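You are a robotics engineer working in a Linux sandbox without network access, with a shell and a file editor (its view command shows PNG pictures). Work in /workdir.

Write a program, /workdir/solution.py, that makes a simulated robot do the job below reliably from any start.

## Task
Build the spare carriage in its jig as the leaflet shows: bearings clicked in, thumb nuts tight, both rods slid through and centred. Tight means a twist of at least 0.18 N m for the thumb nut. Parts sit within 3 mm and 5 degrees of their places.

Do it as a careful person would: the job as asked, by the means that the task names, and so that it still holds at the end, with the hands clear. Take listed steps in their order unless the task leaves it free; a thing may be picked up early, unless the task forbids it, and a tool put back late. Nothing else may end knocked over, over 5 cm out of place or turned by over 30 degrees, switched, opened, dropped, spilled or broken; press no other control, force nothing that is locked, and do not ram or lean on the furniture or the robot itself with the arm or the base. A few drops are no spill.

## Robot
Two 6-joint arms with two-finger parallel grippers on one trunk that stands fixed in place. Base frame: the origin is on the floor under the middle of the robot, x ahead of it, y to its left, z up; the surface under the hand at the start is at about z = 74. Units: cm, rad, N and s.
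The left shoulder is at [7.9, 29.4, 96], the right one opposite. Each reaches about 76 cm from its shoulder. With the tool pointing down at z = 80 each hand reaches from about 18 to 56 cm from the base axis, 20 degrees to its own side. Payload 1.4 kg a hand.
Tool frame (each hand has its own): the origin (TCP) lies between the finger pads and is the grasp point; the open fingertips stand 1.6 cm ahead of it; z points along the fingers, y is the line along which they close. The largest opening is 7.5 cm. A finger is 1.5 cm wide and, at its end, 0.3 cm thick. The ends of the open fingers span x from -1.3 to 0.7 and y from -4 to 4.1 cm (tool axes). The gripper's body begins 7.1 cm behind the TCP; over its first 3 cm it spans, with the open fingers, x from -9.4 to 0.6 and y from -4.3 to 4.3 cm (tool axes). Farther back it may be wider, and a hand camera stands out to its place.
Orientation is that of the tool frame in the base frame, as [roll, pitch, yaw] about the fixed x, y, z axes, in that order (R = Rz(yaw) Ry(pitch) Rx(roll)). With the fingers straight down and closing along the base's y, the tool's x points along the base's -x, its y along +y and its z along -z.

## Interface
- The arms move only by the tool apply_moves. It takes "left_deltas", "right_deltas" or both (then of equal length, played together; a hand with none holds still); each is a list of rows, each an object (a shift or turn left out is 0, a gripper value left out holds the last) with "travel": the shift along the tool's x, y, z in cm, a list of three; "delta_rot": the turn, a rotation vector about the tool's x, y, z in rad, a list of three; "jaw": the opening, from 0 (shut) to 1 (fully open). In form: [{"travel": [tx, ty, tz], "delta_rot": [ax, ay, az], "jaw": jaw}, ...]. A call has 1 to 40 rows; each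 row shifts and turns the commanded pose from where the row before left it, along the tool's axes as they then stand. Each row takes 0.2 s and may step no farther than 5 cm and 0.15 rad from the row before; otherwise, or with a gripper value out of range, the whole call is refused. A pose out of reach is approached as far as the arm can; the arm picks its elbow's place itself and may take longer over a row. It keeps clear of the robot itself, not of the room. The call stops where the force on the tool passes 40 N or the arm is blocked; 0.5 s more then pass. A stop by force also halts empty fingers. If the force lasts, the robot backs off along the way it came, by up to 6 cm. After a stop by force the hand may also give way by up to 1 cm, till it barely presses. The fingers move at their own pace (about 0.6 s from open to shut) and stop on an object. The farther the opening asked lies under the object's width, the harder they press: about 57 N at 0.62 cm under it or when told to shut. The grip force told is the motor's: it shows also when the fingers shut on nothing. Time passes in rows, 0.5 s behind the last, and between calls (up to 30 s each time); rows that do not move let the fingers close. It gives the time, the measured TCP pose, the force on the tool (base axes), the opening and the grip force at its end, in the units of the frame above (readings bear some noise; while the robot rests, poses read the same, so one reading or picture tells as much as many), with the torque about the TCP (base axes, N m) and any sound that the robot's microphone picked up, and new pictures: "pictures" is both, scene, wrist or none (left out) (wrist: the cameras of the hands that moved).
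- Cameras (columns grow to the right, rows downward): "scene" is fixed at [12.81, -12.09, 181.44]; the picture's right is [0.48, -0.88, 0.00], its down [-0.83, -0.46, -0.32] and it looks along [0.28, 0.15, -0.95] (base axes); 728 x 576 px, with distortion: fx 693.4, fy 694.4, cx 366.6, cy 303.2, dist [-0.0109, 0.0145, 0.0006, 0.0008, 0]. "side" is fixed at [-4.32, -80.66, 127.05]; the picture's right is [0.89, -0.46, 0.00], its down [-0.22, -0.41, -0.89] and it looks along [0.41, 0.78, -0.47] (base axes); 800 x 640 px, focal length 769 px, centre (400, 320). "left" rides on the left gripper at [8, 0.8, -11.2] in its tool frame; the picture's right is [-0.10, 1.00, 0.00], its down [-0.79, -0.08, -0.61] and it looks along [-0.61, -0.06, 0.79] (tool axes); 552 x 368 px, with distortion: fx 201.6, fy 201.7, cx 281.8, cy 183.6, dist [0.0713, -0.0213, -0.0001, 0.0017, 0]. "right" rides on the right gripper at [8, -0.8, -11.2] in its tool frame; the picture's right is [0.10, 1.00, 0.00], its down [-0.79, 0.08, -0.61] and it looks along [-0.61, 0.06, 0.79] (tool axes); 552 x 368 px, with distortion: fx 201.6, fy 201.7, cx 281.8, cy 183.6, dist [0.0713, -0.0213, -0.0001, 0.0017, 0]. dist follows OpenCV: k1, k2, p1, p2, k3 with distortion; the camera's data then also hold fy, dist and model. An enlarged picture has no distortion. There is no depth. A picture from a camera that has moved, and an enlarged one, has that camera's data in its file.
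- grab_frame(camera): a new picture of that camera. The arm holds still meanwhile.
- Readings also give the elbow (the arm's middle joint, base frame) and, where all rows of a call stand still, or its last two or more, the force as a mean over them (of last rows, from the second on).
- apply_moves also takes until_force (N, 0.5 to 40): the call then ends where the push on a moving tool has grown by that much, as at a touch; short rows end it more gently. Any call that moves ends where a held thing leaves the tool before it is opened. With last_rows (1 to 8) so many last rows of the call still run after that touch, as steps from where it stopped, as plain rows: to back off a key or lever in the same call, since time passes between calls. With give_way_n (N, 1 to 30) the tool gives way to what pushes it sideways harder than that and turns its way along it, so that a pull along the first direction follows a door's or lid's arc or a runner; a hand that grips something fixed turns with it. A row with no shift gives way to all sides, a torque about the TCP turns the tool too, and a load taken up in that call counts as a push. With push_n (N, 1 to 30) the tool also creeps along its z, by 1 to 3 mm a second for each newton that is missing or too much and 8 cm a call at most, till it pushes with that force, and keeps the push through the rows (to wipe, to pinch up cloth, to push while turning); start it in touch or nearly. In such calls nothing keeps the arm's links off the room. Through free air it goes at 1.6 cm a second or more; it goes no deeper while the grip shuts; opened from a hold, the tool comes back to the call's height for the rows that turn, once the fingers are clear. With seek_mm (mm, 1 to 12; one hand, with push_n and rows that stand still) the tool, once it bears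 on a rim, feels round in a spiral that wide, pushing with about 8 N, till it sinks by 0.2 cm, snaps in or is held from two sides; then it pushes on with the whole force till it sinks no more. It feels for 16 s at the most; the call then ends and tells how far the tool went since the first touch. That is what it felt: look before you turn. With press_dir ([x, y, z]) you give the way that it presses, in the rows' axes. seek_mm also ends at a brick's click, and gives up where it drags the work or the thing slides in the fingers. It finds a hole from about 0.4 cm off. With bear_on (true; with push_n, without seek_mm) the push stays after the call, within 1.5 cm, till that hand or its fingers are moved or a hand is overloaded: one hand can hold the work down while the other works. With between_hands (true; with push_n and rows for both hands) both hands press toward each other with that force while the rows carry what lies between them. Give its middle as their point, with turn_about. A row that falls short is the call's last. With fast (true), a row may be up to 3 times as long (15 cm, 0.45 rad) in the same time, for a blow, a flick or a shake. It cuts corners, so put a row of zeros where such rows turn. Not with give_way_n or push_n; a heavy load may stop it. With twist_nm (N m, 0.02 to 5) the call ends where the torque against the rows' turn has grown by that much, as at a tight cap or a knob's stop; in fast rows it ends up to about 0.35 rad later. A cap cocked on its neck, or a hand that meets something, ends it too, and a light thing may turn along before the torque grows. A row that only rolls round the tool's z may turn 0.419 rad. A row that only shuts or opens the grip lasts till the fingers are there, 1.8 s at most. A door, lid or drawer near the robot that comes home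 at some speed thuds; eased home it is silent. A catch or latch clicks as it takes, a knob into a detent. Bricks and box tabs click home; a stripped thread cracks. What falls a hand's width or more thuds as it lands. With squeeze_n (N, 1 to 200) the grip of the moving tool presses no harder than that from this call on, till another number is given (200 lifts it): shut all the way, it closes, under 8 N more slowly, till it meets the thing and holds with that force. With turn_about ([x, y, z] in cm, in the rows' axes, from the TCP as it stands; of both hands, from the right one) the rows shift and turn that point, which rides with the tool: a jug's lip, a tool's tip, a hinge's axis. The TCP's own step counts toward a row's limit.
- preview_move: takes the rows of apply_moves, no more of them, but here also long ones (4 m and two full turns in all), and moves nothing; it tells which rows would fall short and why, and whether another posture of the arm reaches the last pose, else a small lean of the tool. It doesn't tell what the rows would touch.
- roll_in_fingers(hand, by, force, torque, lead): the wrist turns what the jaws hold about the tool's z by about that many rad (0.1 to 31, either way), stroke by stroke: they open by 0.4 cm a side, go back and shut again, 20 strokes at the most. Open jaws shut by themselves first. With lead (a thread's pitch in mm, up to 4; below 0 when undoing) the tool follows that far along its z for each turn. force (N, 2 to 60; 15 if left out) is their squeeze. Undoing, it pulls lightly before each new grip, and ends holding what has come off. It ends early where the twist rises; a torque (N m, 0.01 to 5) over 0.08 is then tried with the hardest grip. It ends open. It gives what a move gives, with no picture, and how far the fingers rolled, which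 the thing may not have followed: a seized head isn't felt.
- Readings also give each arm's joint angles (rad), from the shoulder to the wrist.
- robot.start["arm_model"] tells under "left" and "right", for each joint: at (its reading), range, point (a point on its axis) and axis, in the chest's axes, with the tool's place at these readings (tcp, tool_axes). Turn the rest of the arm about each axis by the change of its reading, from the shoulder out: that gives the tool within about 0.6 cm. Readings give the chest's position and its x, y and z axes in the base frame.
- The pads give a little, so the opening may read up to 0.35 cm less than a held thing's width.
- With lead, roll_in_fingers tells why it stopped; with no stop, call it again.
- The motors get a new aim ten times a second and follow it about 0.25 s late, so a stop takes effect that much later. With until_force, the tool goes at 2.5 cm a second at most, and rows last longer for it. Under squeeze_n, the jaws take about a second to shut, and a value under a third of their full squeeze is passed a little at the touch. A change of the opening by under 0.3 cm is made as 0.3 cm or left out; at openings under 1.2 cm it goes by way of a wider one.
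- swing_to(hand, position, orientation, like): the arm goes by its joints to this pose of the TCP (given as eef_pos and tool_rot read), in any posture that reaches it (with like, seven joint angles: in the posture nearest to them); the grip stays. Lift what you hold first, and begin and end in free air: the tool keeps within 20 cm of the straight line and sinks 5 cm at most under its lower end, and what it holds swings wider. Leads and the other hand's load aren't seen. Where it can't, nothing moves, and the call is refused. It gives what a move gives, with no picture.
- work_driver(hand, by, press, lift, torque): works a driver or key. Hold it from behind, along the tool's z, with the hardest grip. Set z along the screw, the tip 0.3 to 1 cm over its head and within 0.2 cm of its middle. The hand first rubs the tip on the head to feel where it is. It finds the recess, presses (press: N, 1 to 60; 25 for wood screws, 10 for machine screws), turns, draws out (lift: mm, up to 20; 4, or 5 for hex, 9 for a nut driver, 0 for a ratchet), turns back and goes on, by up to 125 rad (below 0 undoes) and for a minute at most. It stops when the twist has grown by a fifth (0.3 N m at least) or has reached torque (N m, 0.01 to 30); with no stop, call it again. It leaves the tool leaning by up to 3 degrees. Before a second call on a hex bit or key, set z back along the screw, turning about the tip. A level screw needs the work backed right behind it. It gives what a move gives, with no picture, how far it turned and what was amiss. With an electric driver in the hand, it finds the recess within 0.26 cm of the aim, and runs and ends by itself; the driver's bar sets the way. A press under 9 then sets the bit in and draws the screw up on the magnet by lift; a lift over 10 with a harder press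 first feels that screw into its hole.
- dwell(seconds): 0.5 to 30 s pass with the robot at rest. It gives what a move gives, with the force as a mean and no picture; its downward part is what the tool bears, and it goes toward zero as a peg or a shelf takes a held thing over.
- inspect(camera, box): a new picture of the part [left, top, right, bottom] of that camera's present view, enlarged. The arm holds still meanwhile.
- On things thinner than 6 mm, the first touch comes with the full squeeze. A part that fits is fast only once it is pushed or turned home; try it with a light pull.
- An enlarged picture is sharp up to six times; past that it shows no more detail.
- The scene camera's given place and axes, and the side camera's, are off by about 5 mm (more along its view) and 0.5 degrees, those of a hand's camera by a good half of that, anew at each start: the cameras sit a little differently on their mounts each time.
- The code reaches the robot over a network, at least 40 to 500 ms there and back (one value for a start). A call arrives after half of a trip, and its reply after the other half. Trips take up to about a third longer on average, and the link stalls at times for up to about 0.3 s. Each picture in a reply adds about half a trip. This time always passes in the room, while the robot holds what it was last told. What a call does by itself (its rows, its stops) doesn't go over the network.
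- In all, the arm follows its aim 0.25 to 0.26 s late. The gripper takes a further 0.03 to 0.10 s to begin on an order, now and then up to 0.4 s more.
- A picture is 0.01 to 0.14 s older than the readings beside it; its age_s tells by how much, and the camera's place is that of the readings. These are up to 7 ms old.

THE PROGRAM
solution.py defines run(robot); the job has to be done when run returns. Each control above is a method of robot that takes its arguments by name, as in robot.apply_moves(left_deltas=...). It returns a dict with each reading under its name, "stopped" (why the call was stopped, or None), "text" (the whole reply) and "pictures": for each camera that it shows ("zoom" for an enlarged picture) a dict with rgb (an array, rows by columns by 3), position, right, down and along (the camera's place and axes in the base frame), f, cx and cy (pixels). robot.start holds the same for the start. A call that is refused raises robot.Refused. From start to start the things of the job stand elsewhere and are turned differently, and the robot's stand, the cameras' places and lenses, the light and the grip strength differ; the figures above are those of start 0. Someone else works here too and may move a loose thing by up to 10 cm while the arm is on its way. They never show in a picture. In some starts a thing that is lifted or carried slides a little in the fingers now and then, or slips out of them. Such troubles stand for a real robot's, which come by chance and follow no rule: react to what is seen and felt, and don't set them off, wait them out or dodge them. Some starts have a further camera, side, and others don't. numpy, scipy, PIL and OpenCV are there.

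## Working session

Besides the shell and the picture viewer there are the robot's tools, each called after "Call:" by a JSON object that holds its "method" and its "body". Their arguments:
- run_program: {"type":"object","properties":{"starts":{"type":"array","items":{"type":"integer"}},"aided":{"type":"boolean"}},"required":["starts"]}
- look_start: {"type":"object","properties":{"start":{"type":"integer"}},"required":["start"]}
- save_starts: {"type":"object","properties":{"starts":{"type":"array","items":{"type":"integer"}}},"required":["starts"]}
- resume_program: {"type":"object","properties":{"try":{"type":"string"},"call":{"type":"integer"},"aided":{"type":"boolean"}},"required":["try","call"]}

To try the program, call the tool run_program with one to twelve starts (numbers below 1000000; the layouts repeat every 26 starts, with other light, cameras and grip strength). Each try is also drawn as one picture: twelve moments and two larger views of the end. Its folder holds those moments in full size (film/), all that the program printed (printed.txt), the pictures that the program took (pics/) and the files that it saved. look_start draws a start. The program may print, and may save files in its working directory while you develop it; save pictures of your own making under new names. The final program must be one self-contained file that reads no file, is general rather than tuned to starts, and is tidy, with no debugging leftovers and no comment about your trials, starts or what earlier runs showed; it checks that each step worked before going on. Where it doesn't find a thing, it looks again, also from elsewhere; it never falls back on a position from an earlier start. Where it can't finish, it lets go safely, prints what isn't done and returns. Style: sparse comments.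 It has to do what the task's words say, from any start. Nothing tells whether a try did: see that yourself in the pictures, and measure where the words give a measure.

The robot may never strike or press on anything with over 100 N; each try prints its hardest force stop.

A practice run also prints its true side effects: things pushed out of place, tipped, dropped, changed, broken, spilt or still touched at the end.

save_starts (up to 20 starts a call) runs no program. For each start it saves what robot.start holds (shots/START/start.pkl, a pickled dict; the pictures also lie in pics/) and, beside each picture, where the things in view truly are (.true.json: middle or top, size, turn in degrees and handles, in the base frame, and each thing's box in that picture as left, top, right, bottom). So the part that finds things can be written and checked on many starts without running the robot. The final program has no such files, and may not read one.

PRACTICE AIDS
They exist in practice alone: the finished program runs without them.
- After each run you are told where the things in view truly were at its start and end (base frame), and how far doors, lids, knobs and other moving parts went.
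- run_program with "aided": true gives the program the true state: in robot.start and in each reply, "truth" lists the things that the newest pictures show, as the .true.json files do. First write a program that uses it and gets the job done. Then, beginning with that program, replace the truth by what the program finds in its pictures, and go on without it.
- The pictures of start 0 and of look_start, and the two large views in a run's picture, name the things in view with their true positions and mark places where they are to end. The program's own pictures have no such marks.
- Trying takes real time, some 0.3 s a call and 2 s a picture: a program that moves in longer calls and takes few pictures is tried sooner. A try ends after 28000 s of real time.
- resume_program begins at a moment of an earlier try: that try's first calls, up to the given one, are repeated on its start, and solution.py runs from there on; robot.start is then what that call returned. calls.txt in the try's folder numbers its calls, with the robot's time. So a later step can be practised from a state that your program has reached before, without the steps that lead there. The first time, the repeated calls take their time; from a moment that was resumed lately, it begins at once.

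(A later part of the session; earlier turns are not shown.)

View /workdir/pics/m1.png

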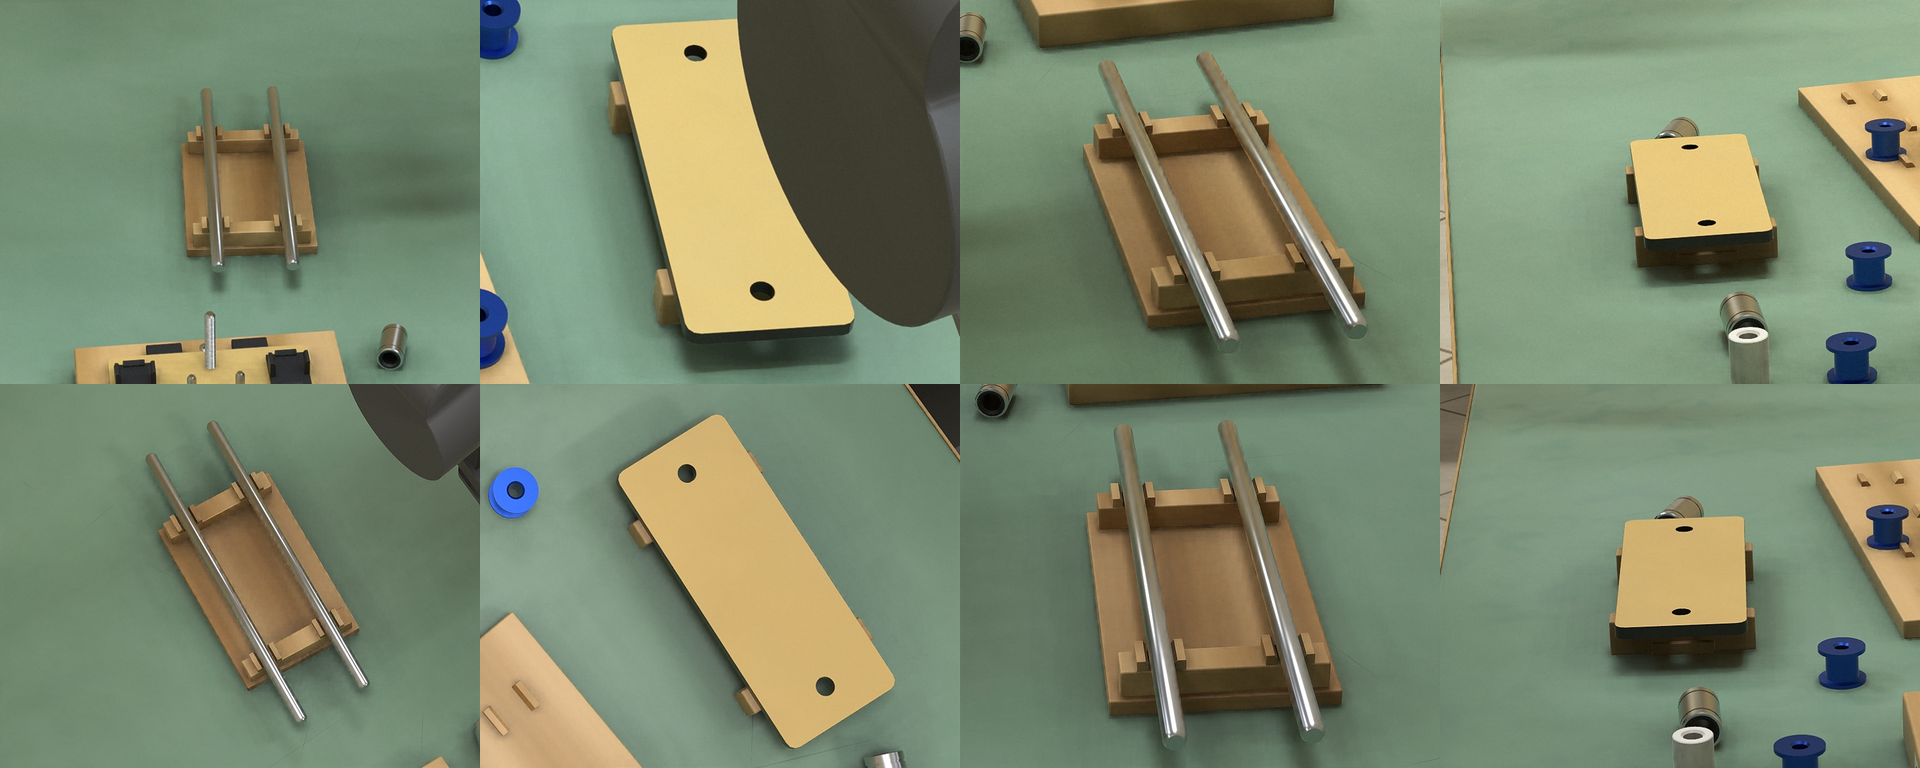

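```bash
cd /workdir; ls; ls src exp tools runs; wc -l src/*.py exp/*.py tools/*.py; cat src/a_geom.py src/b_vision.py
```

```text
exp
pics
runs
shots
solution.py
src
start0
tools
exp:
e1.py
e2.py
e3.py
e4.py
e5.py
h0.py

runs:
003_start2
005_start2
006_start18
006_start2
007_start28
007_start54
008_start12
009_start12
010_start1040
010_start1041
010_start1042
010_start1043
010_start1044
010_start1045
010_start1046
010_start1047
010_start1048
010_start1049
010_start1050
010_start1051

src:
a_geom.py
b_vision.py
c_models.py
d_arm.py
e_find.py

tools:
cam.py
dbg.py
lay.py
mont.py
refine.py
  139 src/a_geom.py
  289 src/b_vision.py
   46 src/c_models.py
  175 src/d_arm.py
   36 src/e_find.py
   32 exp/e1.py
   28 exp/e2.py
   27 exp/e3.py
   56 exp/e4.py
   50 exp/e5.py
   26 exp/h0.py
   22 tools/cam.py
   16 tools/dbg.py
   25 tools/lay.py
   10 tools/mont.py
   30 tools/refine.py
 1007 total
import math

import cv2
import numpy as np
from scipy import ndimage, optimize
from scipy.spatial.transform import Rotation

# ---------------------------------------------------------------- geometry

RAD = math.pi / 180
UP = np.array([0.0, 0.0, 1.0])
TABLE = 74.0


def vec(*a):
    return np.array(a, float)


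def norm(v):
    return float(np.linalg.norm(v))


def unit(v):
    return np.asarray(v, float) / max(norm(v), 1e-12)


def rot(v):
    return cv2.Rodrigues(np.asarray(v, float).reshape(3, 1))[0]


def rotvec(R):
    return Rotation.from_matrix(R).as_rotvec()


def wrap(a, period=2 * math.pi):
    return (a + period / 2) % period - period / 2


def level(angle):
    return vec(math.cos(angle), math.sin(angle), 0)


class Pose:
    def __init__(self, R=None, p=None):
        self.R = np.eye(3) if R is None else np.array(R, float)
        self.p = np.zeros(3) if p is None else np.array(p, float)

    def __matmul__(self, other):
        return Pose(self.R @ other.R, self.R @ other.p + self.p)

    def __call__(self, points):
        return np.asarray(points, float) @ self.R.T + self.p

    def inv(self):
        return Pose(self.R.T, -self.R.T @ self.p)

    def moved(self, shift):
        return Pose(self.R, self.p + shift)

    def turned(self, v, about=None):
        about = self.p if about is None else about
        Q = rot(v)
        return Pose(Q @ self.R, about + Q @ (self.p - about))

    def toward(self, other, t):
        return Pose(self.R @ rot(t * rotvec(self.R.T @ other.R)), self.p + t * (other.p - self.p))

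    def gap(self, other):
        return norm(other.p - self.p), norm(rotvec(self.R.T @ other.R))


def tool_axes(yaw, tilt, roll=0.0):
    """Fingers down, leaning toward the heading `yaw` by `tilt`, the camera on the other side."""
    down = np.diag([-1.0, 1.0, -1.0])
    return rot([0, 0, yaw]) @ rot([0, -tilt, 0]) @ down @ rot([0, 0, roll])


# ---------------------------------------------------------------- arm kinematics

SHOULDER, UPPER, FORE, WRIST, ELBOW_SET = 2.0, 26.4, 25.225, 7.4, 0.24
FLANGE = vec(4.4, 0, 16.63)
LIMITS = np.array([[-2.583, 3.019], [-1.535, 2.059], [0.035, 3.054],
                   [-1.535, 1.535], [0.035, 3.106], [-2.059, 2.059]])
MIRROR = np.diag([1.0, -1.0, 1.0])


class Kinematics:
    """Closed-form model of one arm; the left is the mirror image of the right."""

    def __init__(self, side, base):
        self.M = MIRROR if side == "left" else np.eye(3)
        self.base = np.array(base, float)

    def chain(self, q):
        out, side = level(q[0]), level(q[0] + math.pi / 2)
        along = lambda a: math.sin(a) * out + math.cos(a) * UP
        a3 = q[1] + q[2] + q[3]
        shoulder = SHOULDER * out
        elbow = shoulder + UPPER * along(q[1])
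        wrist = elbow + FORE * along(q[1] + q[2] - ELBOW_SET)
        centre = wrist + WRIST * along(a3)
        z = math.sin(q[4]) * along(a3) + math.cos(q[4]) * side
        w = along(a3 + math.pi / 2)
        x = math.cos(q[5]) * w + math.sin(q[5]) * np.cross(z, w)
        R = np.stack([x, np.cross(z, x), z], 1)
        points = np.array([0 * out, shoulder, elbow, wrist, centre, centre]) @ self.M + self.base
        axes = np.array([UP, side, side, side, w, z]) @ self.M * np.linalg.det(self.M)
        return Pose(self.M @ R @ self.M, self.M @ (centre + R @ FLANGE) + self.base), points, axes

    def forward(self, q):
        return self.chain(q)[0]

    def jacobian(self, q):
        pose, points, axes = self.chain(q)
        return np.vstack([np.cross(axes, pose.p - points).T, axes.T])

    def inverse(self, pose):
        """Joint angles, and the reach to spare in cm (below zero: out of reach)."""
        R = self.M @ pose.R @ self.M
        centre = self.M @ (pose.p - self.base) - R @ FLANGE
        q0 = math.atan2(centre[1], centre[0])
        out, side = level(q0), level(q0 + math.pi / 2)
        x, z = R[:, 0], R[:, 2]
        a3 = math.atan2(z @ out, z[2]) % (2 * math.pi)
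        r = centre @ out - WRIST * math.sin(a3) - SHOULDER
        h = centre[2] - WRIST * math.cos(a3)
        d = math.hypot(r, h)
        bend = math.acos(max(-1, min(1, (d * d - UPPER ** 2 - FORE ** 2) / (2 * UPPER * FORE))))
        q1 = math.atan2(r, h) - math.atan2(FORE * math.sin(bend), UPPER + FORE * math.cos(bend))
        q2 = bend + ELBOW_SET
        w = math.cos(a3) * out - math.sin(a3) * UP
        q = vec(q0, q1, q2, a3 - q1 - q2, math.acos(max(-1, min(1, z @ side))),
                math.atan2(-R[:, 1] @ w, x @ w))
        return q, UPPER + FORE - d

    def spare(self, pose):
        """Room to the nearest limit: cm of reach, or tenths of a radian of a joint."""
        q, reach = self.inverse(pose)
        return min(reach, 10 * float(np.min(np.minimum(q - LIMITS[:, 0], LIMITS[:, 1] - q))))


# ---------------------------------------------------------------- pictures and model fitting

ANY, DARK, GOLD, WOOD, STEEL, BLUE, WHITE, BRASS, SKIP = range(9)
TINT = {DARK: (40, 38, 40), GOLD: (200, 160, 80), WOOD: (200, 150, 95), BLUE: (25, 55, 130),
        WHITE: (200, 195, 180), BRASS: (170, 120, 30), ANY: (130, 150, 115)}


def contrast_table():
    """For two materials, the colour change expected across their border (zero: any change)."""
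    table = np.zeros((9, 9, 3), np.float32)
    for a in TINT:
        for b in TINT:
            if a != b and not (BRASS in (a, b) and DARK not in (a, b)):
                table[a, b] = unit(vec(*TINT[b]) - vec(*TINT[a]))
    return table


CONTRAST = contrast_table()


class Picture:
    """An undistorted picture; pose is the camera's (x right, y down, z along the view)."""

    def __init__(self, data):
        self.f, self.c = float(data["f"]), vec(data["cx"], data["cy"])
        rgb = data["rgb"]
        self.h, self.w = rgb.shape[:2]
        if "dist" in data:
            K = np.array([[self.f, 0, self.c[0]], [0, data["fy"], self.c[1]], [0, 0, 1]])
            rgb = cv2.undistort(rgb, K, np.asarray(data["dist"], float), None,
                                np.array([[self.f, 0, self.c[0]], [0, self.f, self.c[1]], [0, 0, 1]]))
        self.rgb = rgb.astype(np.float32)
        u, _, v = np.linalg.svd(np.array([data["right"], data["down"], data["along"]], float).T)
        self.pose = Pose(u @ v, data["position"])
        self.blurred = {}

    def smooth(self, sigma):
        if sigma not in self.blurred:
            self.blurred[sigma] = cv2.GaussianBlur(self.rgb, (0, 0), sigma)
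        return self.blurred[sigma]

    def pixel(self, local):
        return self.f * local[..., :2] / np.maximum(local[..., 2:], 0.5) + self.c

    def project(self, points):
        return self.pixel(self.pose.inv()(points))

    def rays(self, uv):
        n = (np.asarray(uv, float) - self.c) / self.f
        return np.concatenate([n, np.ones_like(n[..., :1])], -1)

    def on_level(self, uv, z):
        d = self.rays(uv) @ self.pose.R.T
        return self.pose.p + d * ((z - self.pose.p[2]) / np.minimum(d[..., 2:], -1e-3))

    def inside(self, uv, margin=0):
        return np.all((uv >= margin) & (uv <= vec(self.w, self.h) - 1 - margin), -1)


def sample(image, uv):
    uv = np.asarray(uv, np.float32)
    flat = uv.reshape(len(uv), -1, 2)
    out = cv2.remap(image, flat[..., 0], flat[..., 1], cv2.INTER_LINEAR, borderMode=cv2.BORDER_REPLICATE)
    return out.reshape(uv.shape[:-1] + image.shape[2:])


class Solid:
    """A convex solid between two rings of corners."""

    def __init__(self, low, high, side, cap=None, creased=False):
        n = len(low)
        self.corners = np.vstack([low, high]).astype(float)
        self.creased = creased
        c, i = self.corners, np.arange(n)
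        j = (i + 1) % n
        cap_normal = lambda r: np.cross(r - r.mean(0), np.roll(r, -1, 0) - r.mean(0)).sum(0)
        normals = np.vstack([np.cross(c[j + n] - c[i], c[i + n] - c[j]), cap_normal(c[:n]), cap_normal(c[n:])])
        normals /= np.linalg.norm(normals, axis=1)[:, None]
        middles = np.vstack([(c[i] + c[j] + c[i + n] + c[j + n]) / 4, c[:n].mean(0), c[n:].mean(0)])
        normals *= np.sign(np.sum(normals * (middles - c.mean(0)), 1))[:, None]
        self.normals, self.offsets = normals, np.sum(normals * middles, 1)
        self.material = np.array([side] * n + [side if cap is None else cap] * 2)
        self.edges = np.vstack([np.c_[i, j, i, i * 0 + n], np.c_[i + n, j + n, i, i * 0 + n + 1],
                                np.c_[j, j + n, i, j]])

    def hit(self, eye, rays):
        slope = rays @ self.normals.T
        t = (self.offsets - self.normals @ eye) / np.where(np.abs(slope) < 1e-9, 1e-9, slope)
        enter = np.where(slope < 0, t, -np.inf)
        face = enter.argmax(1)
        near = enter[np.arange(len(rays)), face]
        far = np.where(slope >= 0, t, np.inf).min(1)
        return np.where((near < far) & (near > 0), near, np.inf), self.material[face]


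def prism(outline, z0, z1, side, cap=None, **kw):
    outline = np.asarray(outline, float)
    return Solid(np.c_[outline, np.full(len(outline), z0)], np.c_[outline, np.full(len(outline), z1)], side, cap, **kw)


def oblong(x, y, hx, hy, radius=0.0):
    signs = ((1, 1), (-1, 1), (-1, -1), (1, -1))
    steps = np.linspace(0, math.pi / 2, 4) if radius else [0]
    return np.array([(x + sx * (hx - radius) + radius * math.cos(a + k * math.pi / 2),
                      y + sy * (hy - radius) + radius * math.sin(a + k * math.pi / 2))
                     for k, (sx, sy) in enumerate(signs) for a in steps])


def ring(radius, z, n=32, x=0.0, y=0.0):
    a = np.arange(n) * 2 * math.pi / n
    r = radius * 2 / (1 + math.cos(math.pi / n))
    return np.c_[x + r * np.cos(a), y + r * np.sin(a), np.full(n, z)]


def cylinder(radius, z0, z1, side, cap=None, n=32, x=0.0, y=0.0, top=None, **kw):
    return Solid(ring(radius, z0, n, x, y), ring(top or radius, z1, n, x, y), side, cap, **kw)


def cast(pic, scene, uv):
    """Depth and material seen at these pixels; scene lists (solids, pose in the camera's axes)."""
    depth, material = np.full(len(uv), np.inf), np.full(len(uv), ANY)
    rays = pic.rays(uv)
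    for solids, pose in scene:
        eye = pose.inv().p
        for s in solids:
            local = pose(s.corners)
            if local[:, 2].max() < 0.5:
                continue
            px = pic.pixel(local)
            lo, hi = px.min(0), px.max(0)
            near = np.flatnonzero((uv[:, 0] >= lo[0]) & (uv[:, 0] <= hi[0]) & (uv[:, 1] >= lo[1]) & (uv[:, 1] <= hi[1]))
            if len(near):
                t, m = s.hit(eye, rays[near] @ pose.R)
                nearer = t < depth[near]
                depth[near[nearer]], material[near[nearer]] = t[nearer], m[nearer]
    return depth, material


class Outline:
    """Points on the borders of a body that a picture should show."""

    def __init__(self, pic, solids, pose, others=(), spacing=4.0, clear=2.5, margin=3):
        eye = pose.inv().p
        a, b, inward, crease = [], [], [], []
        for s in solids:
            front = s.normals @ eye > s.offsets
            v0, v1, f0, f1 = s.edges.T
            rim = front[f0] != front[f1]
            fold = front[f0] & front[f1] & (f1 >= len(s.normals) - 2)
            fold &= (s.material[f0] != s.material[f1]) | s.creased
            keep = (rim | fold) & (s.material[0] != SKIP)
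            a.append(s.corners[v0[keep]])
            b.append(s.corners[v1[keep]])
            inward.append(np.tile(s.corners.mean(0), (keep.sum(), 1)))
            crease.append(np.full(keep.sum(), s.creased))
        a, b, inward, crease = map(np.concatenate, (a, b, inward, crease))
        pa, pb = pic.pixel(pose(a)), pic.pixel(pose(b))
        length = np.minimum(np.linalg.norm(pb - pa, axis=1), 2000)
        start = np.r_[0, np.cumsum(length)]
        s = np.arange(spacing / 2, start[-1], spacing)
        e = np.searchsorted(start, s, "right") - 1
        points = a[e] + (b - a)[e] * ((s - start[e]) / length[e])[:, None]
        local = pose(points)
        uv = pic.pixel(local)
        ok = pic.inside(uv, margin) & (local[:, 2] > 2)
        e, points, local, uv = e[ok], points[ok], local[ok], uv[ok]
        t = pic.pixel(local + 1e-3 * (b - a)[e] @ pose.R.T) - uv
        n = np.c_[t[:, 1], -t[:, 0]] / np.maximum(np.linalg.norm(t, axis=1), 1e-12)[:, None]
        n *= np.where(np.sum(n * (pic.pixel(pose(inward[e])) - uv), 1) > 0, -1, 1)[:, None]
        offsets = vec(-clear, -0.3, 0.3, clear)
        depth, m = cast(pic, [(solids, pose), *others], (uv + offsets[:, None, None] * n).reshape(-1, 2))
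        depth, m = depth.reshape(4, -1), m.reshape(4, -1)
        slack = 0.08 + 4 * local[:, 2] / pic.f
        ok = (np.minimum(depth[1], depth[2]) > local[:, 2] - slack) & (np.minimum(depth[1], depth[2]) < local[:, 2] + 1)
        ok &= (m[1] != m[2]) | crease[e]
        ok &= (m[0] == m[1]) & (m[2] == m[3]) & (m[1] != SKIP) & (m[2] != SKIP)
        ok &= ~(np.isin(m[1], (GOLD, WOOD)) & np.isin(m[2], (GOLD, WOOD)))
        self.pic, self.points, self.normals = pic, points[ok], n[ok]
        self.inner, self.outer = m[1][ok], m[2][ok]

    def keep(self, mask):
        self.points, self.normals, self.inner, self.outer = (
            x[mask] for x in (self.points, self.normals, self.inner, self.outer))
        return self

    def response(self, uv, steps, sigma):
        """Strength of the expected kind of edge at steps along the normals."""
        image, n = self.pic.smooth(sigma), self.normals[:, None]
        at = uv[:, None] + steps[None, :, None] * n
        slope = (sample(image, at + sigma * n) - sample(image, at - sigma * n))
        expected = CONTRAST[self.inner, self.outer]
        size = np.linalg.norm(slope, axis=2)
        along = np.einsum("nsc,nc->ns", slope, expected)
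        return np.where(expected.any(1)[:, None], np.maximum(along, 0), size) * self.pic.inside(at, 1)

    def search(self, pose, reach):
        """The nearest strong edge along each normal, and how far it is to be trusted."""
        uv = self.pic.pixel(pose(self.points))
        step = max(0.5, reach / 12)
        steps = np.arange(-reach - step, reach + 1.5 * step, step)
        r = self.response(uv, steps, 1.0 if reach < 8 else 1.8)
        peak = (r[:, 1:-1] >= r[:, :-2]) & (r[:, 1:-1] > r[:, 2:])
        merit = np.sqrt(r[:, 1:-1]) * peak * np.exp(-0.5 * (steps[1:-1] / reach) ** 2)
        k, i = merit.argmax(1) + 1, np.arange(len(uv))
        left, mid, right = r[i, k - 1], r[i, k], r[i, k + 1]
        shift = steps[k] + step * np.clip(0.5 * (right - left) / np.maximum(2 * mid - left - right, 1e-6), -1, 1)
        trust = np.clip((mid - 4) / 20, 0, 1) * (merit.max(1) > 0)
        return uv + shift[:, None] * self.normals, trust


def stiffness(shift, turn, axes=np.eye(3)):
    """Information matrix of a pose from its spreads (cm, rad) along the columns of axes."""
    W = np.zeros((6, 6))
    W[:3, :3] = axes @ np.diag(np.ones(3) / np.square(shift)) @ axes.T
    W[3:, 3:] = axes @ np.diag(np.ones(3) / np.square(turn)) @ axes.T
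    return W


class Fit:
    """Fits a body's pose (camera axes) to the edges in pictures taken from one place."""

    def __init__(self, pics, solids, pose, firmness, others=(), reaches=(10, 5, 2.5), prior=None,
                 choose=None, spacing=4.0):
        prior = prior or pose
        self.pose, self.support, self.count, self.information = pose, 0.0, 0, firmness
        for reach in reaches:
            self.outlines = [Outline(p, solids, self.pose, others, spacing) for p in pics]
            self.outlines = [o for o in (o.keep(choose(o)) if choose else o for o in self.outlines) if len(o.points)]
            if not self.outlines:
                self.support, self.count = 0.0, 0
                return
            for _ in range(2):
                self.settle([o.search(self.pose, reach) for o in self.outlines], reach, prior, firmness)

    def settle(self, found, reach, prior, firmness):
        trust = np.concatenate([t for _, t in found])
        self.count = len(trust)
        for scale in np.geomspace(reach, max(1.0, reach / 2.5), 4):
            rows, misses = [], []
            for o, (target, _) in zip(self.outlines, found):
                X = self.pose(o.points)
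                g = o.pic.f / X[:, 2:] * np.c_[o.normals, -np.sum(o.normals * X[:, :2], 1) / X[:, 2]]
                rows.append(np.c_[g, np.cross(X - self.pose.p, g)])
                misses.append(np.sum((target - o.pic.pixel(X)) * o.normals, 1))
            J, self.miss = np.vstack(rows), np.concatenate(misses)
            self.weight = trust / (1 + (self.miss / scale) ** 2) ** 2
            w = self.weight / (0.25 * scale ** 2 * (1 + self.count / 40))
            self.information = J.T @ (J * w[:, None]) + firmness
            pull = np.r_[prior.p - self.pose.p, rotvec(prior.R @ self.pose.R.T)]
            d = np.linalg.solve(self.information, J.T @ (w * self.miss) + firmness @ pull)
            self.pose = Pose(rot(d[3:]) @ self.pose.R, self.pose.p + d[:3])
        self.good = (np.abs(self.miss) < 1.3) & (trust > 0.2)
        self.support = float(self.good.mean())


def slide(pic, solids, pose, others, span, choose=None, turns=(0.0,)):
    """Coarse search: turns the camera, by up to span pixels, till the body's outline lies on edges."""
    k = max(1, int(round(span / 24)))
    image = cv2.resize(pic.smooth(0.8 * k), None, fx=1 / k, fy=1 / k, interpolation=cv2.INTER_AREA)
    gx, gy = (cv2.Sobel(image, cv2.CV_32F, dx, 1 - dx, scale=0.25) for dx in (1, 0))
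    m = int(span / k) + 1
    pad = lambda g: np.pad(g, ((3 * m, 3 * m), (3 * m, 3 * m), (0, 0)))
    gx, gy = pad(gx), pad(gy)
    o = Outline(pic, solids, pose, others, 5.0, clear=1.0, margin=-span)
    o.keep(choose(o) if choose else np.ones(len(o.points), bool))
    if len(o.points) < 8:
        return pose
    o.keep(np.linspace(0, len(o.points) - 1, min(len(o.points), 220)).astype(int))
    expected = CONTRAST[o.inner, o.outer].astype(float)
    best, middle = (-1.0, pose), unit(pose(o.points).mean(0))
    d = np.arange(-m, m + 1)
    nearness = np.exp(-0.25 * (d[:, None] ** 2 + d ** 2) / m ** 2)
    for turn in turns:
        turned = pose.turned(turn * middle, np.zeros(3))
        at = np.round((pic.pixel(turned(o.points)) + 0.5) / k - 0.5).astype(int) + 3 * m
        at = np.clip(at, m, np.array(gx.shape[1::-1]) - m - 1)
        total = np.zeros((2 * m + 1, 2 * m + 1))
        for (u, v), n, e in zip(at, o.normals, expected):
            window = np.s_[v - m:v + m + 1, u - m:u + m + 1]
            g = n[0] * gx[window] + n[1] * gy[window]
            total += np.minimum(np.maximum(g @ e, 0) if e.any() else np.linalg.norm(g, axis=2), 40)
        total = cv2.GaussianBlur(total, (0, 0), 0.8) * nearness
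        v, u = np.unravel_index(total.argmax(), total.shape)
        if total[v, u] > best[0]:
            aim = unit(pic.rays(pic.pixel(middle * 10) + k * vec(u - m, v - m)))
            best = total[v, u], turned.turned(np.cross(middle, aim), np.zeros(3))
    return best[1]
```

```bash
cd /workdir; cat src/c_models.py src/d_arm.py src/e_find.py exp/h0.py exp/e5.py
```

```text
# ---------------------------------------------------------------- the things

# Carriage axes: origin in the middle of the base plate's top, the rods along y.
DECK = TABLE + 2.3
CORNERS = [(1, 1), (1, -1), (-1, 1), (-1, -1)]
CLIPS = [vec(4.2 * sx, 3.6 * sy, 1.05) for sx, sy in CORNERS]
PINS = [vec(1.3 * sx, 1.7 * sy, 1.9) for sx, sy in CORNERS]
STUDS = [vec(0, 4.8 * sy, 3.6) for sy in (1, -1)]


def jig_solids():
    solids = [prism(oblong(0, 0, 7.35, 7.9), -2.3, -0.5, WOOD),
              prism(oblong(0, 0, 5.6, 6.2, 0.4), -0.5, 0, DARK, GOLD)]
    for (sx, sy), (x, y, _), (px, py, top) in zip(CORNERS, CLIPS, PINS):
        solids += [prism(oblong(x, y, 1.1, 1.55), 0, 0.3, DARK),
                   prism(oblong(6.12 * sx, 1.4 * sy, 0.47, 0.59), -0.5, -0.07, DARK),
                   prism(oblong(2.4 * sx, 6.71 * sy, 0.99, 0.46), -0.5, -0.07, DARK),
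                   cylinder(0.45, 0, 0.3, STEEL, n=12, x=px, y=py),
                   cylinder(0.25, 0.3, top - 0.18, STEEL, n=12, x=px, y=py),
                   cylinder(0.25, top - 0.18, top, STEEL, n=12, x=px, y=py, top=0.16)]
        for s in (1, -1):
            solids += [prism(oblong(x + 0.96 * s, y, 0.13, 0.5), 0.3, 1.23, DARK),
                       prism(oblong(x, y + 1.4 * s, 0.6, 0.14), 0.3, 0.55, DARK)]
    for x, y, top in STUDS:
        solids += [cylinder(0.3, 0, top - 0.14, STEEL, n=12, y=y),
                   cylinder(0.3, top - 0.14, top, STEEL, n=12, y=y, top=0.21)]
    return solids


JIG = jig_solids()

# Gripper in tool axes. A finger's sections: z, x of its back, y of its inner and its outer face.
OPENING, FRONT = 7.5, 0.6
SECTIONS = [(1.49, -0.65, -0.02, 0.24), (-1.14, -2.81, 0.03, 0.71), (-4.5, -6.44, 0.45, 2.11)]


def finger_solids(width):
    solids = []
    for s in (1, -1):
        rings = [np.array([(x, s * (width / 2 + y), z) for x, y in
                           ((FRONT, inner), (FRONT, outer), (back, outer), (back, inner))])
                 for z, back, inner, outer in SECTIONS]
        solids += [Solid(a, b, DARK) for a, b in zip(rings, rings[1:])]
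    return solids + [prism(oblong(-4.4, 0, 5.1, max(4.3, width / 2 + 2.8)), -8.7, -4.5, SKIP)]


# ---------------------------------------------------------------- one arm

GAINS = vec(80, 80, 80, 10, 10, 10)                      # N m per rad
DRAG = vec(0.008, 0.026, 0.015, 0.024, 0.013, 0.013)     # how far friction holds a joint back
GRAIN = vec(0.0008, 0.001, 0.0012, 0.0015, 0.002, 0.004)  # smaller steps are not made
# Spreads of what the motors' readings miss: joint offsets, sag under weight, the stand's place.
UNKNOWN = np.r_[0.03, 0.025, 0.025, 0.04, 0.04, 0.05, 0.01, 0.01, 0.02, 0.02, 2.0, 2.0, 0.7]


def twist(a, b):
    """The shift and turn that take pose a to pose b."""
    return np.r_[b.p - a.p, rotvec(b.R @ a.R.T)]


class Arm:
    """Commands joint angles through the tool's rows, ahead of the joints by their friction."""

    def __init__(self, robot, side):
        self.robot, self.side, self.sign = robot, side, 1 if side == "left" else -1
        points = robot.start["arm_model"][side]["point"]
        self.kin = Kinematics(side, vec(*points[0][:2], points[1][2]) + np.round(robot.start["chest position"], 1))
        self.lens = robot.start["pictures"][side]
        self.read(robot.start)
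        self.mount = self.eye = self.reading.inv() @ Picture(self.lens).pose
        self.looks = 1
        self.errors, self.spread = np.zeros(len(UNKNOWN)), np.diag(UNKNOWN ** 2)
        self.drag, self.way = np.array([DRAG, 0 * DRAG, -DRAG]), np.zeros(6, int)
        self.jaw, self.held = OPENING, None
        self.resume()

    def read(self, reply):
        self.reading = Pose(Rotation.from_euler("xyz", reply[self.side + "_tool_rot"]).as_matrix(),
                            reply[self.side + "_eef_pos"])
        self.q = np.delete(reply[self.side + "_joint angles"], 2).astype(float)
        self.take(self.reading, 0.035, 0.0018)
        self.width, self.grip = reply[self.side + "_grip_width"], reply[self.side + "_grasp_force"]
        self.stopped = reply["stopped"]
        self.sounds = " ".join(line for line in reply["text"].split("\n") if "sound" in line or "microphone" in line)

    def take(self, pose, shift, turn):
        J, W = self.kin.jacobian(self.q), stiffness(shift, turn)
        self.q = self.q + np.linalg.solve(J.T @ W @ J + np.eye(6) / 0.002 ** 2,
                                          J.T @ W @ twist(self.kin.forward(self.q), pose))

    def resume(self):
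        """Makes the commanded pose known again; the hand must be in free air."""
        self.aim, here = self.q.copy(), self.kin.forward(self.q)
        self.read(self.robot.swing_to(hand=self.side, position=here.p.tolist(),
                                      orientation=Rotation.from_matrix(here.R).as_euler("xyz").tolist()))
        self.way, self.known = np.zeros(6, int), True

    def bend(self, q, errors):
        pose, points, axes = self.kin.chain(q)
        masses = np.array([points[2], points[3], pose([-4.4, 0, -12])])
        weight = [np.cross(axes[j], masses[min(j - 1, 2):] - points[j])[:, 2].sum() for j in range(1, 5)]
        return errors[:6] + np.r_[0, errors[6:10] * weight / vec(60, 40, 12, 5), 0]

    def pose(self, q=None, errors=None):
        q, errors = self.q if q is None else q, self.errors if errors is None else errors
        return self.kin.forward(q + self.bend(q, errors)).moved(errors[10:])

    def solve(self, pose):
        """Joint readings at which the tool truly has this pose, and the room left to the arm's limits."""
        bent, reach = self.kin.inverse(pose.moved(-self.errors[10:]))
        q = bent - self.bend(bent, self.errors)
        straight = (UPPER + FORE) * (1 - math.cos(max(0.0, q[2] - ELBOW_SET) / 2))
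        return q, min(reach, straight, 10 * float(np.min(np.minimum(q - LIMITS[:, 0], LIMITS[:, 1] - q))))

    def send(self, aims, jaw=None, **options):
        """Runs through these commanded joint angles, a row for each."""
        self.jaw = self.jaw if jaw is None else jaw
        steps, last = [], self.aim
        for aim in aims:
            shift, turn = self.kin.forward(last).gap(self.kin.forward(aim))
            n = max(1, math.ceil(max(shift / 4.6, turn / 0.14)))
            steps += [last + (aim - last) * (i + 1) / n for i in range(n)]
            last = aim
        for first in range(0, len(steps), 40):
            poses = [self.kin.forward(q) for q in [self.aim] + steps[first:first + 40]]
            rows = [{"travel": d.p.tolist(), "delta_rot": rotvec(d.R).tolist(), "jaw": self.jaw / OPENING}
                    for d in (a.inv() @ b for a, b in zip(poses, poses[1:]))]
            self.read(self.robot.apply_moves(**{self.side + "_deltas": rows}, **options))
            self.aim = steps[first + len(rows) - 1]
            if self.stopped:
                self.aim, self.known = self.q.copy(), False
                return False
        return True

    def lead(self, goals):
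        """Commands that bring the joints through these angles, and the joints that then move last."""
        aims, aim, at, fresh = [], self.aim, self.q, np.zeros(6, bool)
        for goal in goals:
            moves = np.abs(goal - at) > GRAIN
            self.way = np.where(moves, np.sign(goal - at), self.way).astype(int)
            at, fresh = np.where(moves, goal, at), fresh | moves
            aim = np.where(moves, goal + self.drag[1 - self.way, np.arange(6)], aim)
            aims.append(aim)
        return aims, fresh

    def glide(self, goals, jaw=None, free=True, rest=2):
        aims, fresh = self.lead(goals)
        done = self.send(aims + aims[-1:] * rest, jaw)
        if done and free and self.known:
            for j in np.flatnonzero(fresh):
                behind = np.clip(self.aim[j] - self.q[j] - self.way[j] * DRAG[j], -0.03, 0.03) + self.way[j] * DRAG[j]
                self.drag[1 - self.way[j], j] += 0.6 * (behind - self.drag[1 - self.way[j], j])
        return done

    def sweep(self, a, b, step=3.5, turn=0.11):
        """Joint angles evenly from a to b."""
        shift, angle = self.kin.forward(a).gap(self.kin.forward(b))
        n = max(1, math.ceil(max(shift / step, angle / turn, np.abs(b - a).max() / 0.15)))
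        return [a + (b - a) * (i + 1) / n for i in range(n)]

    def line(self, a, b, step=1.0, turn=0.08):
        """Joint angles along the straight way between two poses."""
        shift, angle = a.gap(b)
        n = max(1, math.ceil(max(shift / step, angle / turn)))
        return [self.solve(a.toward(b, (i + 1) / n))[0] for i in range(n)]

    def camera(self):
        return self.pose() @ self.eye

    def box(self, points, least=1.0):
        """The part of the camera's view that holds these points."""
        lens, local = self.lens, self.camera().inv()(points)
        n = local[:, :2] / np.maximum(local[:, 2:], 1)
        r = np.minimum(np.sum(n * n, 1, keepdims=True), 2.5)
        uv = lens["f"] * n * (1 + lens["dist"][0] * r + lens["dist"][1] * r * r) + [lens["cx"], lens["cy"]]
        size = vec(*lens["rgb"].shape[1::-1])
        lo, hi = np.clip(uv.min(0), 0, size), np.clip(uv.max(0), 0, size)
        half = size / 2 * np.clip(((hi - lo) / size).max(), 1 / 6, 1 / least)
        middle = np.clip((lo + hi) / 2, half, size - half)
        return np.r_[middle - half, middle + half]

    def look(self, box):
        data = self.robot.inspect(camera=self.side, box=np.round(box).astype(int).tolist())["pictures"]["zoom"]
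        pic = Picture(data)
        self.looks += 1
        self.mount = self.mount.toward(self.reading.inv() @ pic.pose, 1 / max(self.looks, 12))
        self.take(pic.pose @ self.mount.inv(), 0.008, 0.0004)
        pic.pose = self.camera()
        return pic

    def fingers(self):
        """The gripper as the camera sees it."""
        return finger_solids(self.width), self.eye.inv()

    def find_fingers(self):
        """Measures where the camera sits on the gripper."""
        solids, nominal = finger_solids(self.width), self.mount.inv()
        pic = self.look(self.box(self.pose()(np.vstack([s.corners for s in solids[:4]]))))
        fit = Fit([pic], solids, slide(pic, solids, nominal, (), 25), stiffness(0.3, 0.003), prior=nominal)
        if fit.support > 0.7:
            self.eye = fit.pose.inv()
        return fit.support > 0.7

    def expect(self, place):
        """A fixed thing's pose before the camera, its change with the arm's errors, and its spread."""
        seen = lambda errors: (self.pose(errors=errors) @ self.eye).inv() @ place
        pose = seen(self.errors)
        H = np.array([twist(pose, seen(self.errors + d)) for d in 1e-4 * np.eye(len(UNKNOWN))]).T / 1e-4
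        return pose, H, H @ self.spread @ H.T

    def learn(self, place, fit):
        """Corrects the arm's model by a fitted view of a thing whose place is known."""
        noise = np.linalg.inv(fit.information) + np.linalg.inv(stiffness(0.15, 0.004))
        before = self.errors
        for _ in range(2):
            pose, H, spread = self.expect(place)
            gain = self.spread @ H.T @ np.linalg.inv(spread + noise)
            self.errors = before + gain @ (twist(pose, fit.pose) + H @ (self.errors - before))
        self.spread = self.spread - gain @ H @ self.spread


# ---------------------------------------------------------------- finding things

def top_view(pic, z, cell, area=(18, -60, 90, 60)):
    """The picture as seen from above on one level; rows run along x, columns along y."""
    x, y = np.meshgrid(np.arange(area[0], area[2], cell), np.arange(area[1], area[3], cell), indexing="ij")
    points = np.stack([x, y, np.full_like(x, z)], -1)
    uv = pic.project(points)
    return sample(pic.smooth(0.8), uv), points, pic.inside(uv, 1) & (pic.pose.inv()(points)[..., 2] > 3)


def find_jig(pic, others):
    """Searches a picture for four dark clips on a yellow plate; gives the best fit."""
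    cell = 0.4
    view, points, seen = top_view(pic, DECK + 0.3, cell)
    warm = np.clip((view[..., 0] - view[..., 2]) / 50, 0, 1) * np.clip((view[..., 0] - view[..., 1] + 12) / 20, 0, 1)
    warm = (warm * seen).astype(np.float32)
    u, v = np.meshgrid(*[np.arange(-24, 25) * cell] * 2, indexing="ij")
    found = []
    for yaw in np.arange(-90, 90, 10) * RAD:
        for scale in (0.88, 1.0, 1.13):
            x, y = (np.abs(u * math.cos(a) + v * math.sin(a)) / scale for a in (yaw, yaw + math.pi / 2))
            clips = (np.abs(x - 4.2) < 1.0) & (np.abs(y - 3.6) < 1.4)
            plate = (x < 7) & (y < 7.5) & ~((np.abs(x - 4.2) < 1.5) & (np.abs(y - 3.6) < 2.0))
            score = cv2.filter2D(warm, -1, (plate / plate.sum() - clips / clips.sum()).astype(np.float32))
            i = np.unravel_index(score.argmax(), score.shape)
            found.append((score[i], yaw, scale, vec(*points[i][:2], DECK)))
    best = None
    for _, yaw, scale, place in sorted(found, key=lambda f: -f[0])[:6]:
        pose = pic.pose.inv() @ Pose(rot(yaw * UP), place)
        pose = slide(pic, JIG, Pose(pose.R, pose.p / scale), others, 12, turns=np.arange(-2, 3) * 0.04)
        fit = Fit([pic], JIG, pose, stiffness(3, 0.08), others, reaches=(10, 7, 4, 2.5))
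        if best is None or fit.support * min(fit.count, 150) > best.support * min(best.count, 150):
            best = fit
    return best
import pickle,time
np.set_printoptions(precision=3,suppress=True,linewidth=200)
def pose_of(r,side):
    return Pose(Rotation.from_euler('xyz',r[side+'_tool_rot']).as_matrix(),r[side+'_eef_pos'])
def rows_between(a,b,step=2.0,turn=0.1,jaw=None):
    d,an=a.gap(b); n=max(1,math.ceil(max(d/step,an/turn))); rows=[]; prev=a
    for i in range(1,n+1):
        c=a.toward(b,i/n); D=prev.inv()@c
        rows.append({'travel':D.p.tolist(),'delta_rot':rotvec(D.R).tolist()}); prev=c
        if jaw is not None: rows[-1]['jaw']=jaw
    return rows
def show(tag,r,side,ref):
    p=pose_of(r,side)
    print(tag,'t',r['time'],'dp',p.p-ref.p,'drot',rotvec(p.R@ref.R.T)/RAD,'F',r[side+'_ft_force'],'M',r[side+'_moment'],'w',r[side+'_grip_width'],r[side+'_grasp_force'],r['stopped'])
def joints(r,side): return np.delete(r[side+'_joint angles'],2)
def slim(r): return {k:v for k,v in r.items() if k not in('pictures',)}
def pic_of(z): return list(z['pictures'].values())[0]
def qrows(K,qs,q0):
    rows=[]; prev=K.forward(q0)
    for q in qs:
        d,a=prev.gap(K.forward(q)); n=max(1,math.ceil(max(d/4.5,a/0.14)))
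        for i in range(n):
            c=K.forward(q0+(q-q0)*(i+1)/n); D=prev.inv()@c; prev=c
            rows.append({'travel':D.p.tolist(),'delta_rot':rotvec(D.R).tolist()})
        q0=q
    return rows
def run(robot):
    log=[]
    try: main(robot,log)
    finally: pickle.dump(log,open('log.pkl','wb'))
def main(robot,log):
    arms=[Arm(robot,s) for s in('right','left')]
    def keep(tag,a,pic,**k):
        log.append(dict(tag=tag,side=a.side,q=a.q.copy(),way=a.way.copy(),aim=a.aim.copy(),width=a.width,eye=(a.eye.R,a.eye.p),rgb=pic.rgb.astype(np.uint8),f=pic.f,c=pic.c,pose=(pic.pose.R,pic.pose.p),errors=a.errors.copy(),**k))
    def go(a,T,jaw=None):
        q,room=a.solve(T)
        if room<0.3: return False
        a.glide(a.sweep(a.q,q),jaw); e=twist(T,a.pose()); log.append(dict(tag='go',side=a.side,e=e,drag=a.drag.copy(),way=a.way.copy(),lag=a.aim-a.q)); return True
    jig=None
    for a in arms:
        ok=a.find_fingers(); print(a.side,ok,(a.mount.inv()@a.eye).p)
    def sight(a,pic,tag):
        pose,H,S=a.expect(jig); others=[a.fingers()]
        sd=math.sqrt(max(np.linalg.eigvalsh(S[:2,:2])))
        span=int(np.clip(pic.f/pose.p[2]*(2.5*sd+.6),12,120))
        p=slide(pic,JIG,pose,others,span,turns=np.arange(-2,3)*0.035 if sd>1 else (0.,))
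        fit=Fit([pic],JIG,p,np.linalg.inv(4*S+np.linalg.inv(stiffness(.5,.015))),others,prior=pose,reaches=(10,7,4,2.5))
        d=twist(pose,fit.pose); good=fit.support>.6 and fit.count>60
        print(a.side,tag,'sd %.2f sup %.2f n %d'%(sd,fit.support,fit.count),np.round(d[:3],2),np.round(d[3:]/RAD,1))
        keep(tag,a,pic,fit=(fit.pose.R,fit.pose.p,fit.information,fit.support,fit.count))
        if good: a.learn(jig,fit)
    ring_=lambda:jig(ring(11.5,-1,8))
    for a in arms:
        y=22 if a.side=='left' else -15
        go(a,Pose(tool_axes(0,0),[36,y,101]),0)
        for box in([20,0,296,184],[256,0,532,184]): keep('near',a,a.look(box))
        go(a,Pose(tool_axes(0,15*RAD),[50,y,101]))
        for box in([20,0,296,184],[256,0,532,184]): keep('far',a,a.look(box))
        if jig is None:
            go(a,Pose(tool_axes(0,10*RAD),[44,-10,98]))
            pic=a.look([115,0,437,215]); fit=find_jig(pic,[a.fingers()]); keep('jig',a,pic)
            W=pic.pose@fit.pose; print('jig',fit.support,fit.count,W.p,rotvec(W.R)/RAD)
            jig=Pose(rot(wrap(math.atan2(W.R[1,0],W.R[0,0]),math.pi)*UP),vec(*W.p[:2],DECK))
            if (W.R.T@jig.R)[0,0]<0: fit.pose=fit.pose@Pose(rot(math.pi*UP))
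            a.learn(jig,fit)
        else: sight(a,a.look(a.box(ring_())),'first')
        rng=np.random.default_rng(int(abs(robot.start['left_eef_pos'][0])*100)); n=0
        for _ in range(200):
            yaw=rng.uniform(-60,60)*RAD-a.sign*0.4; tilt=rng.uniform(0,45)*RAD; h=rng.uniform(8,16)
            p=jig.p+h*UP+level(yaw)*(h*math.tan(tilt*.5)*-1+rng.uniform(-3,2))+[0,a.sign*rng.uniform(0,8 if a.sign<0 else 18),0]
            if go(a,Pose(tool_axes(yaw,tilt),p)):
                sight(a,a.look(a.box(ring_())),'cal'); n+=1
                if n==7: break
        print(a.errors, a.drag[[0,2]])
        a.glide(a.sweep(a.q,a.solve(Pose(tool_axes(0,0),[30,a.sign*30,101]))[0]))
    log.append(dict(tag='world',jig=(jig.R,jig.p)))
```

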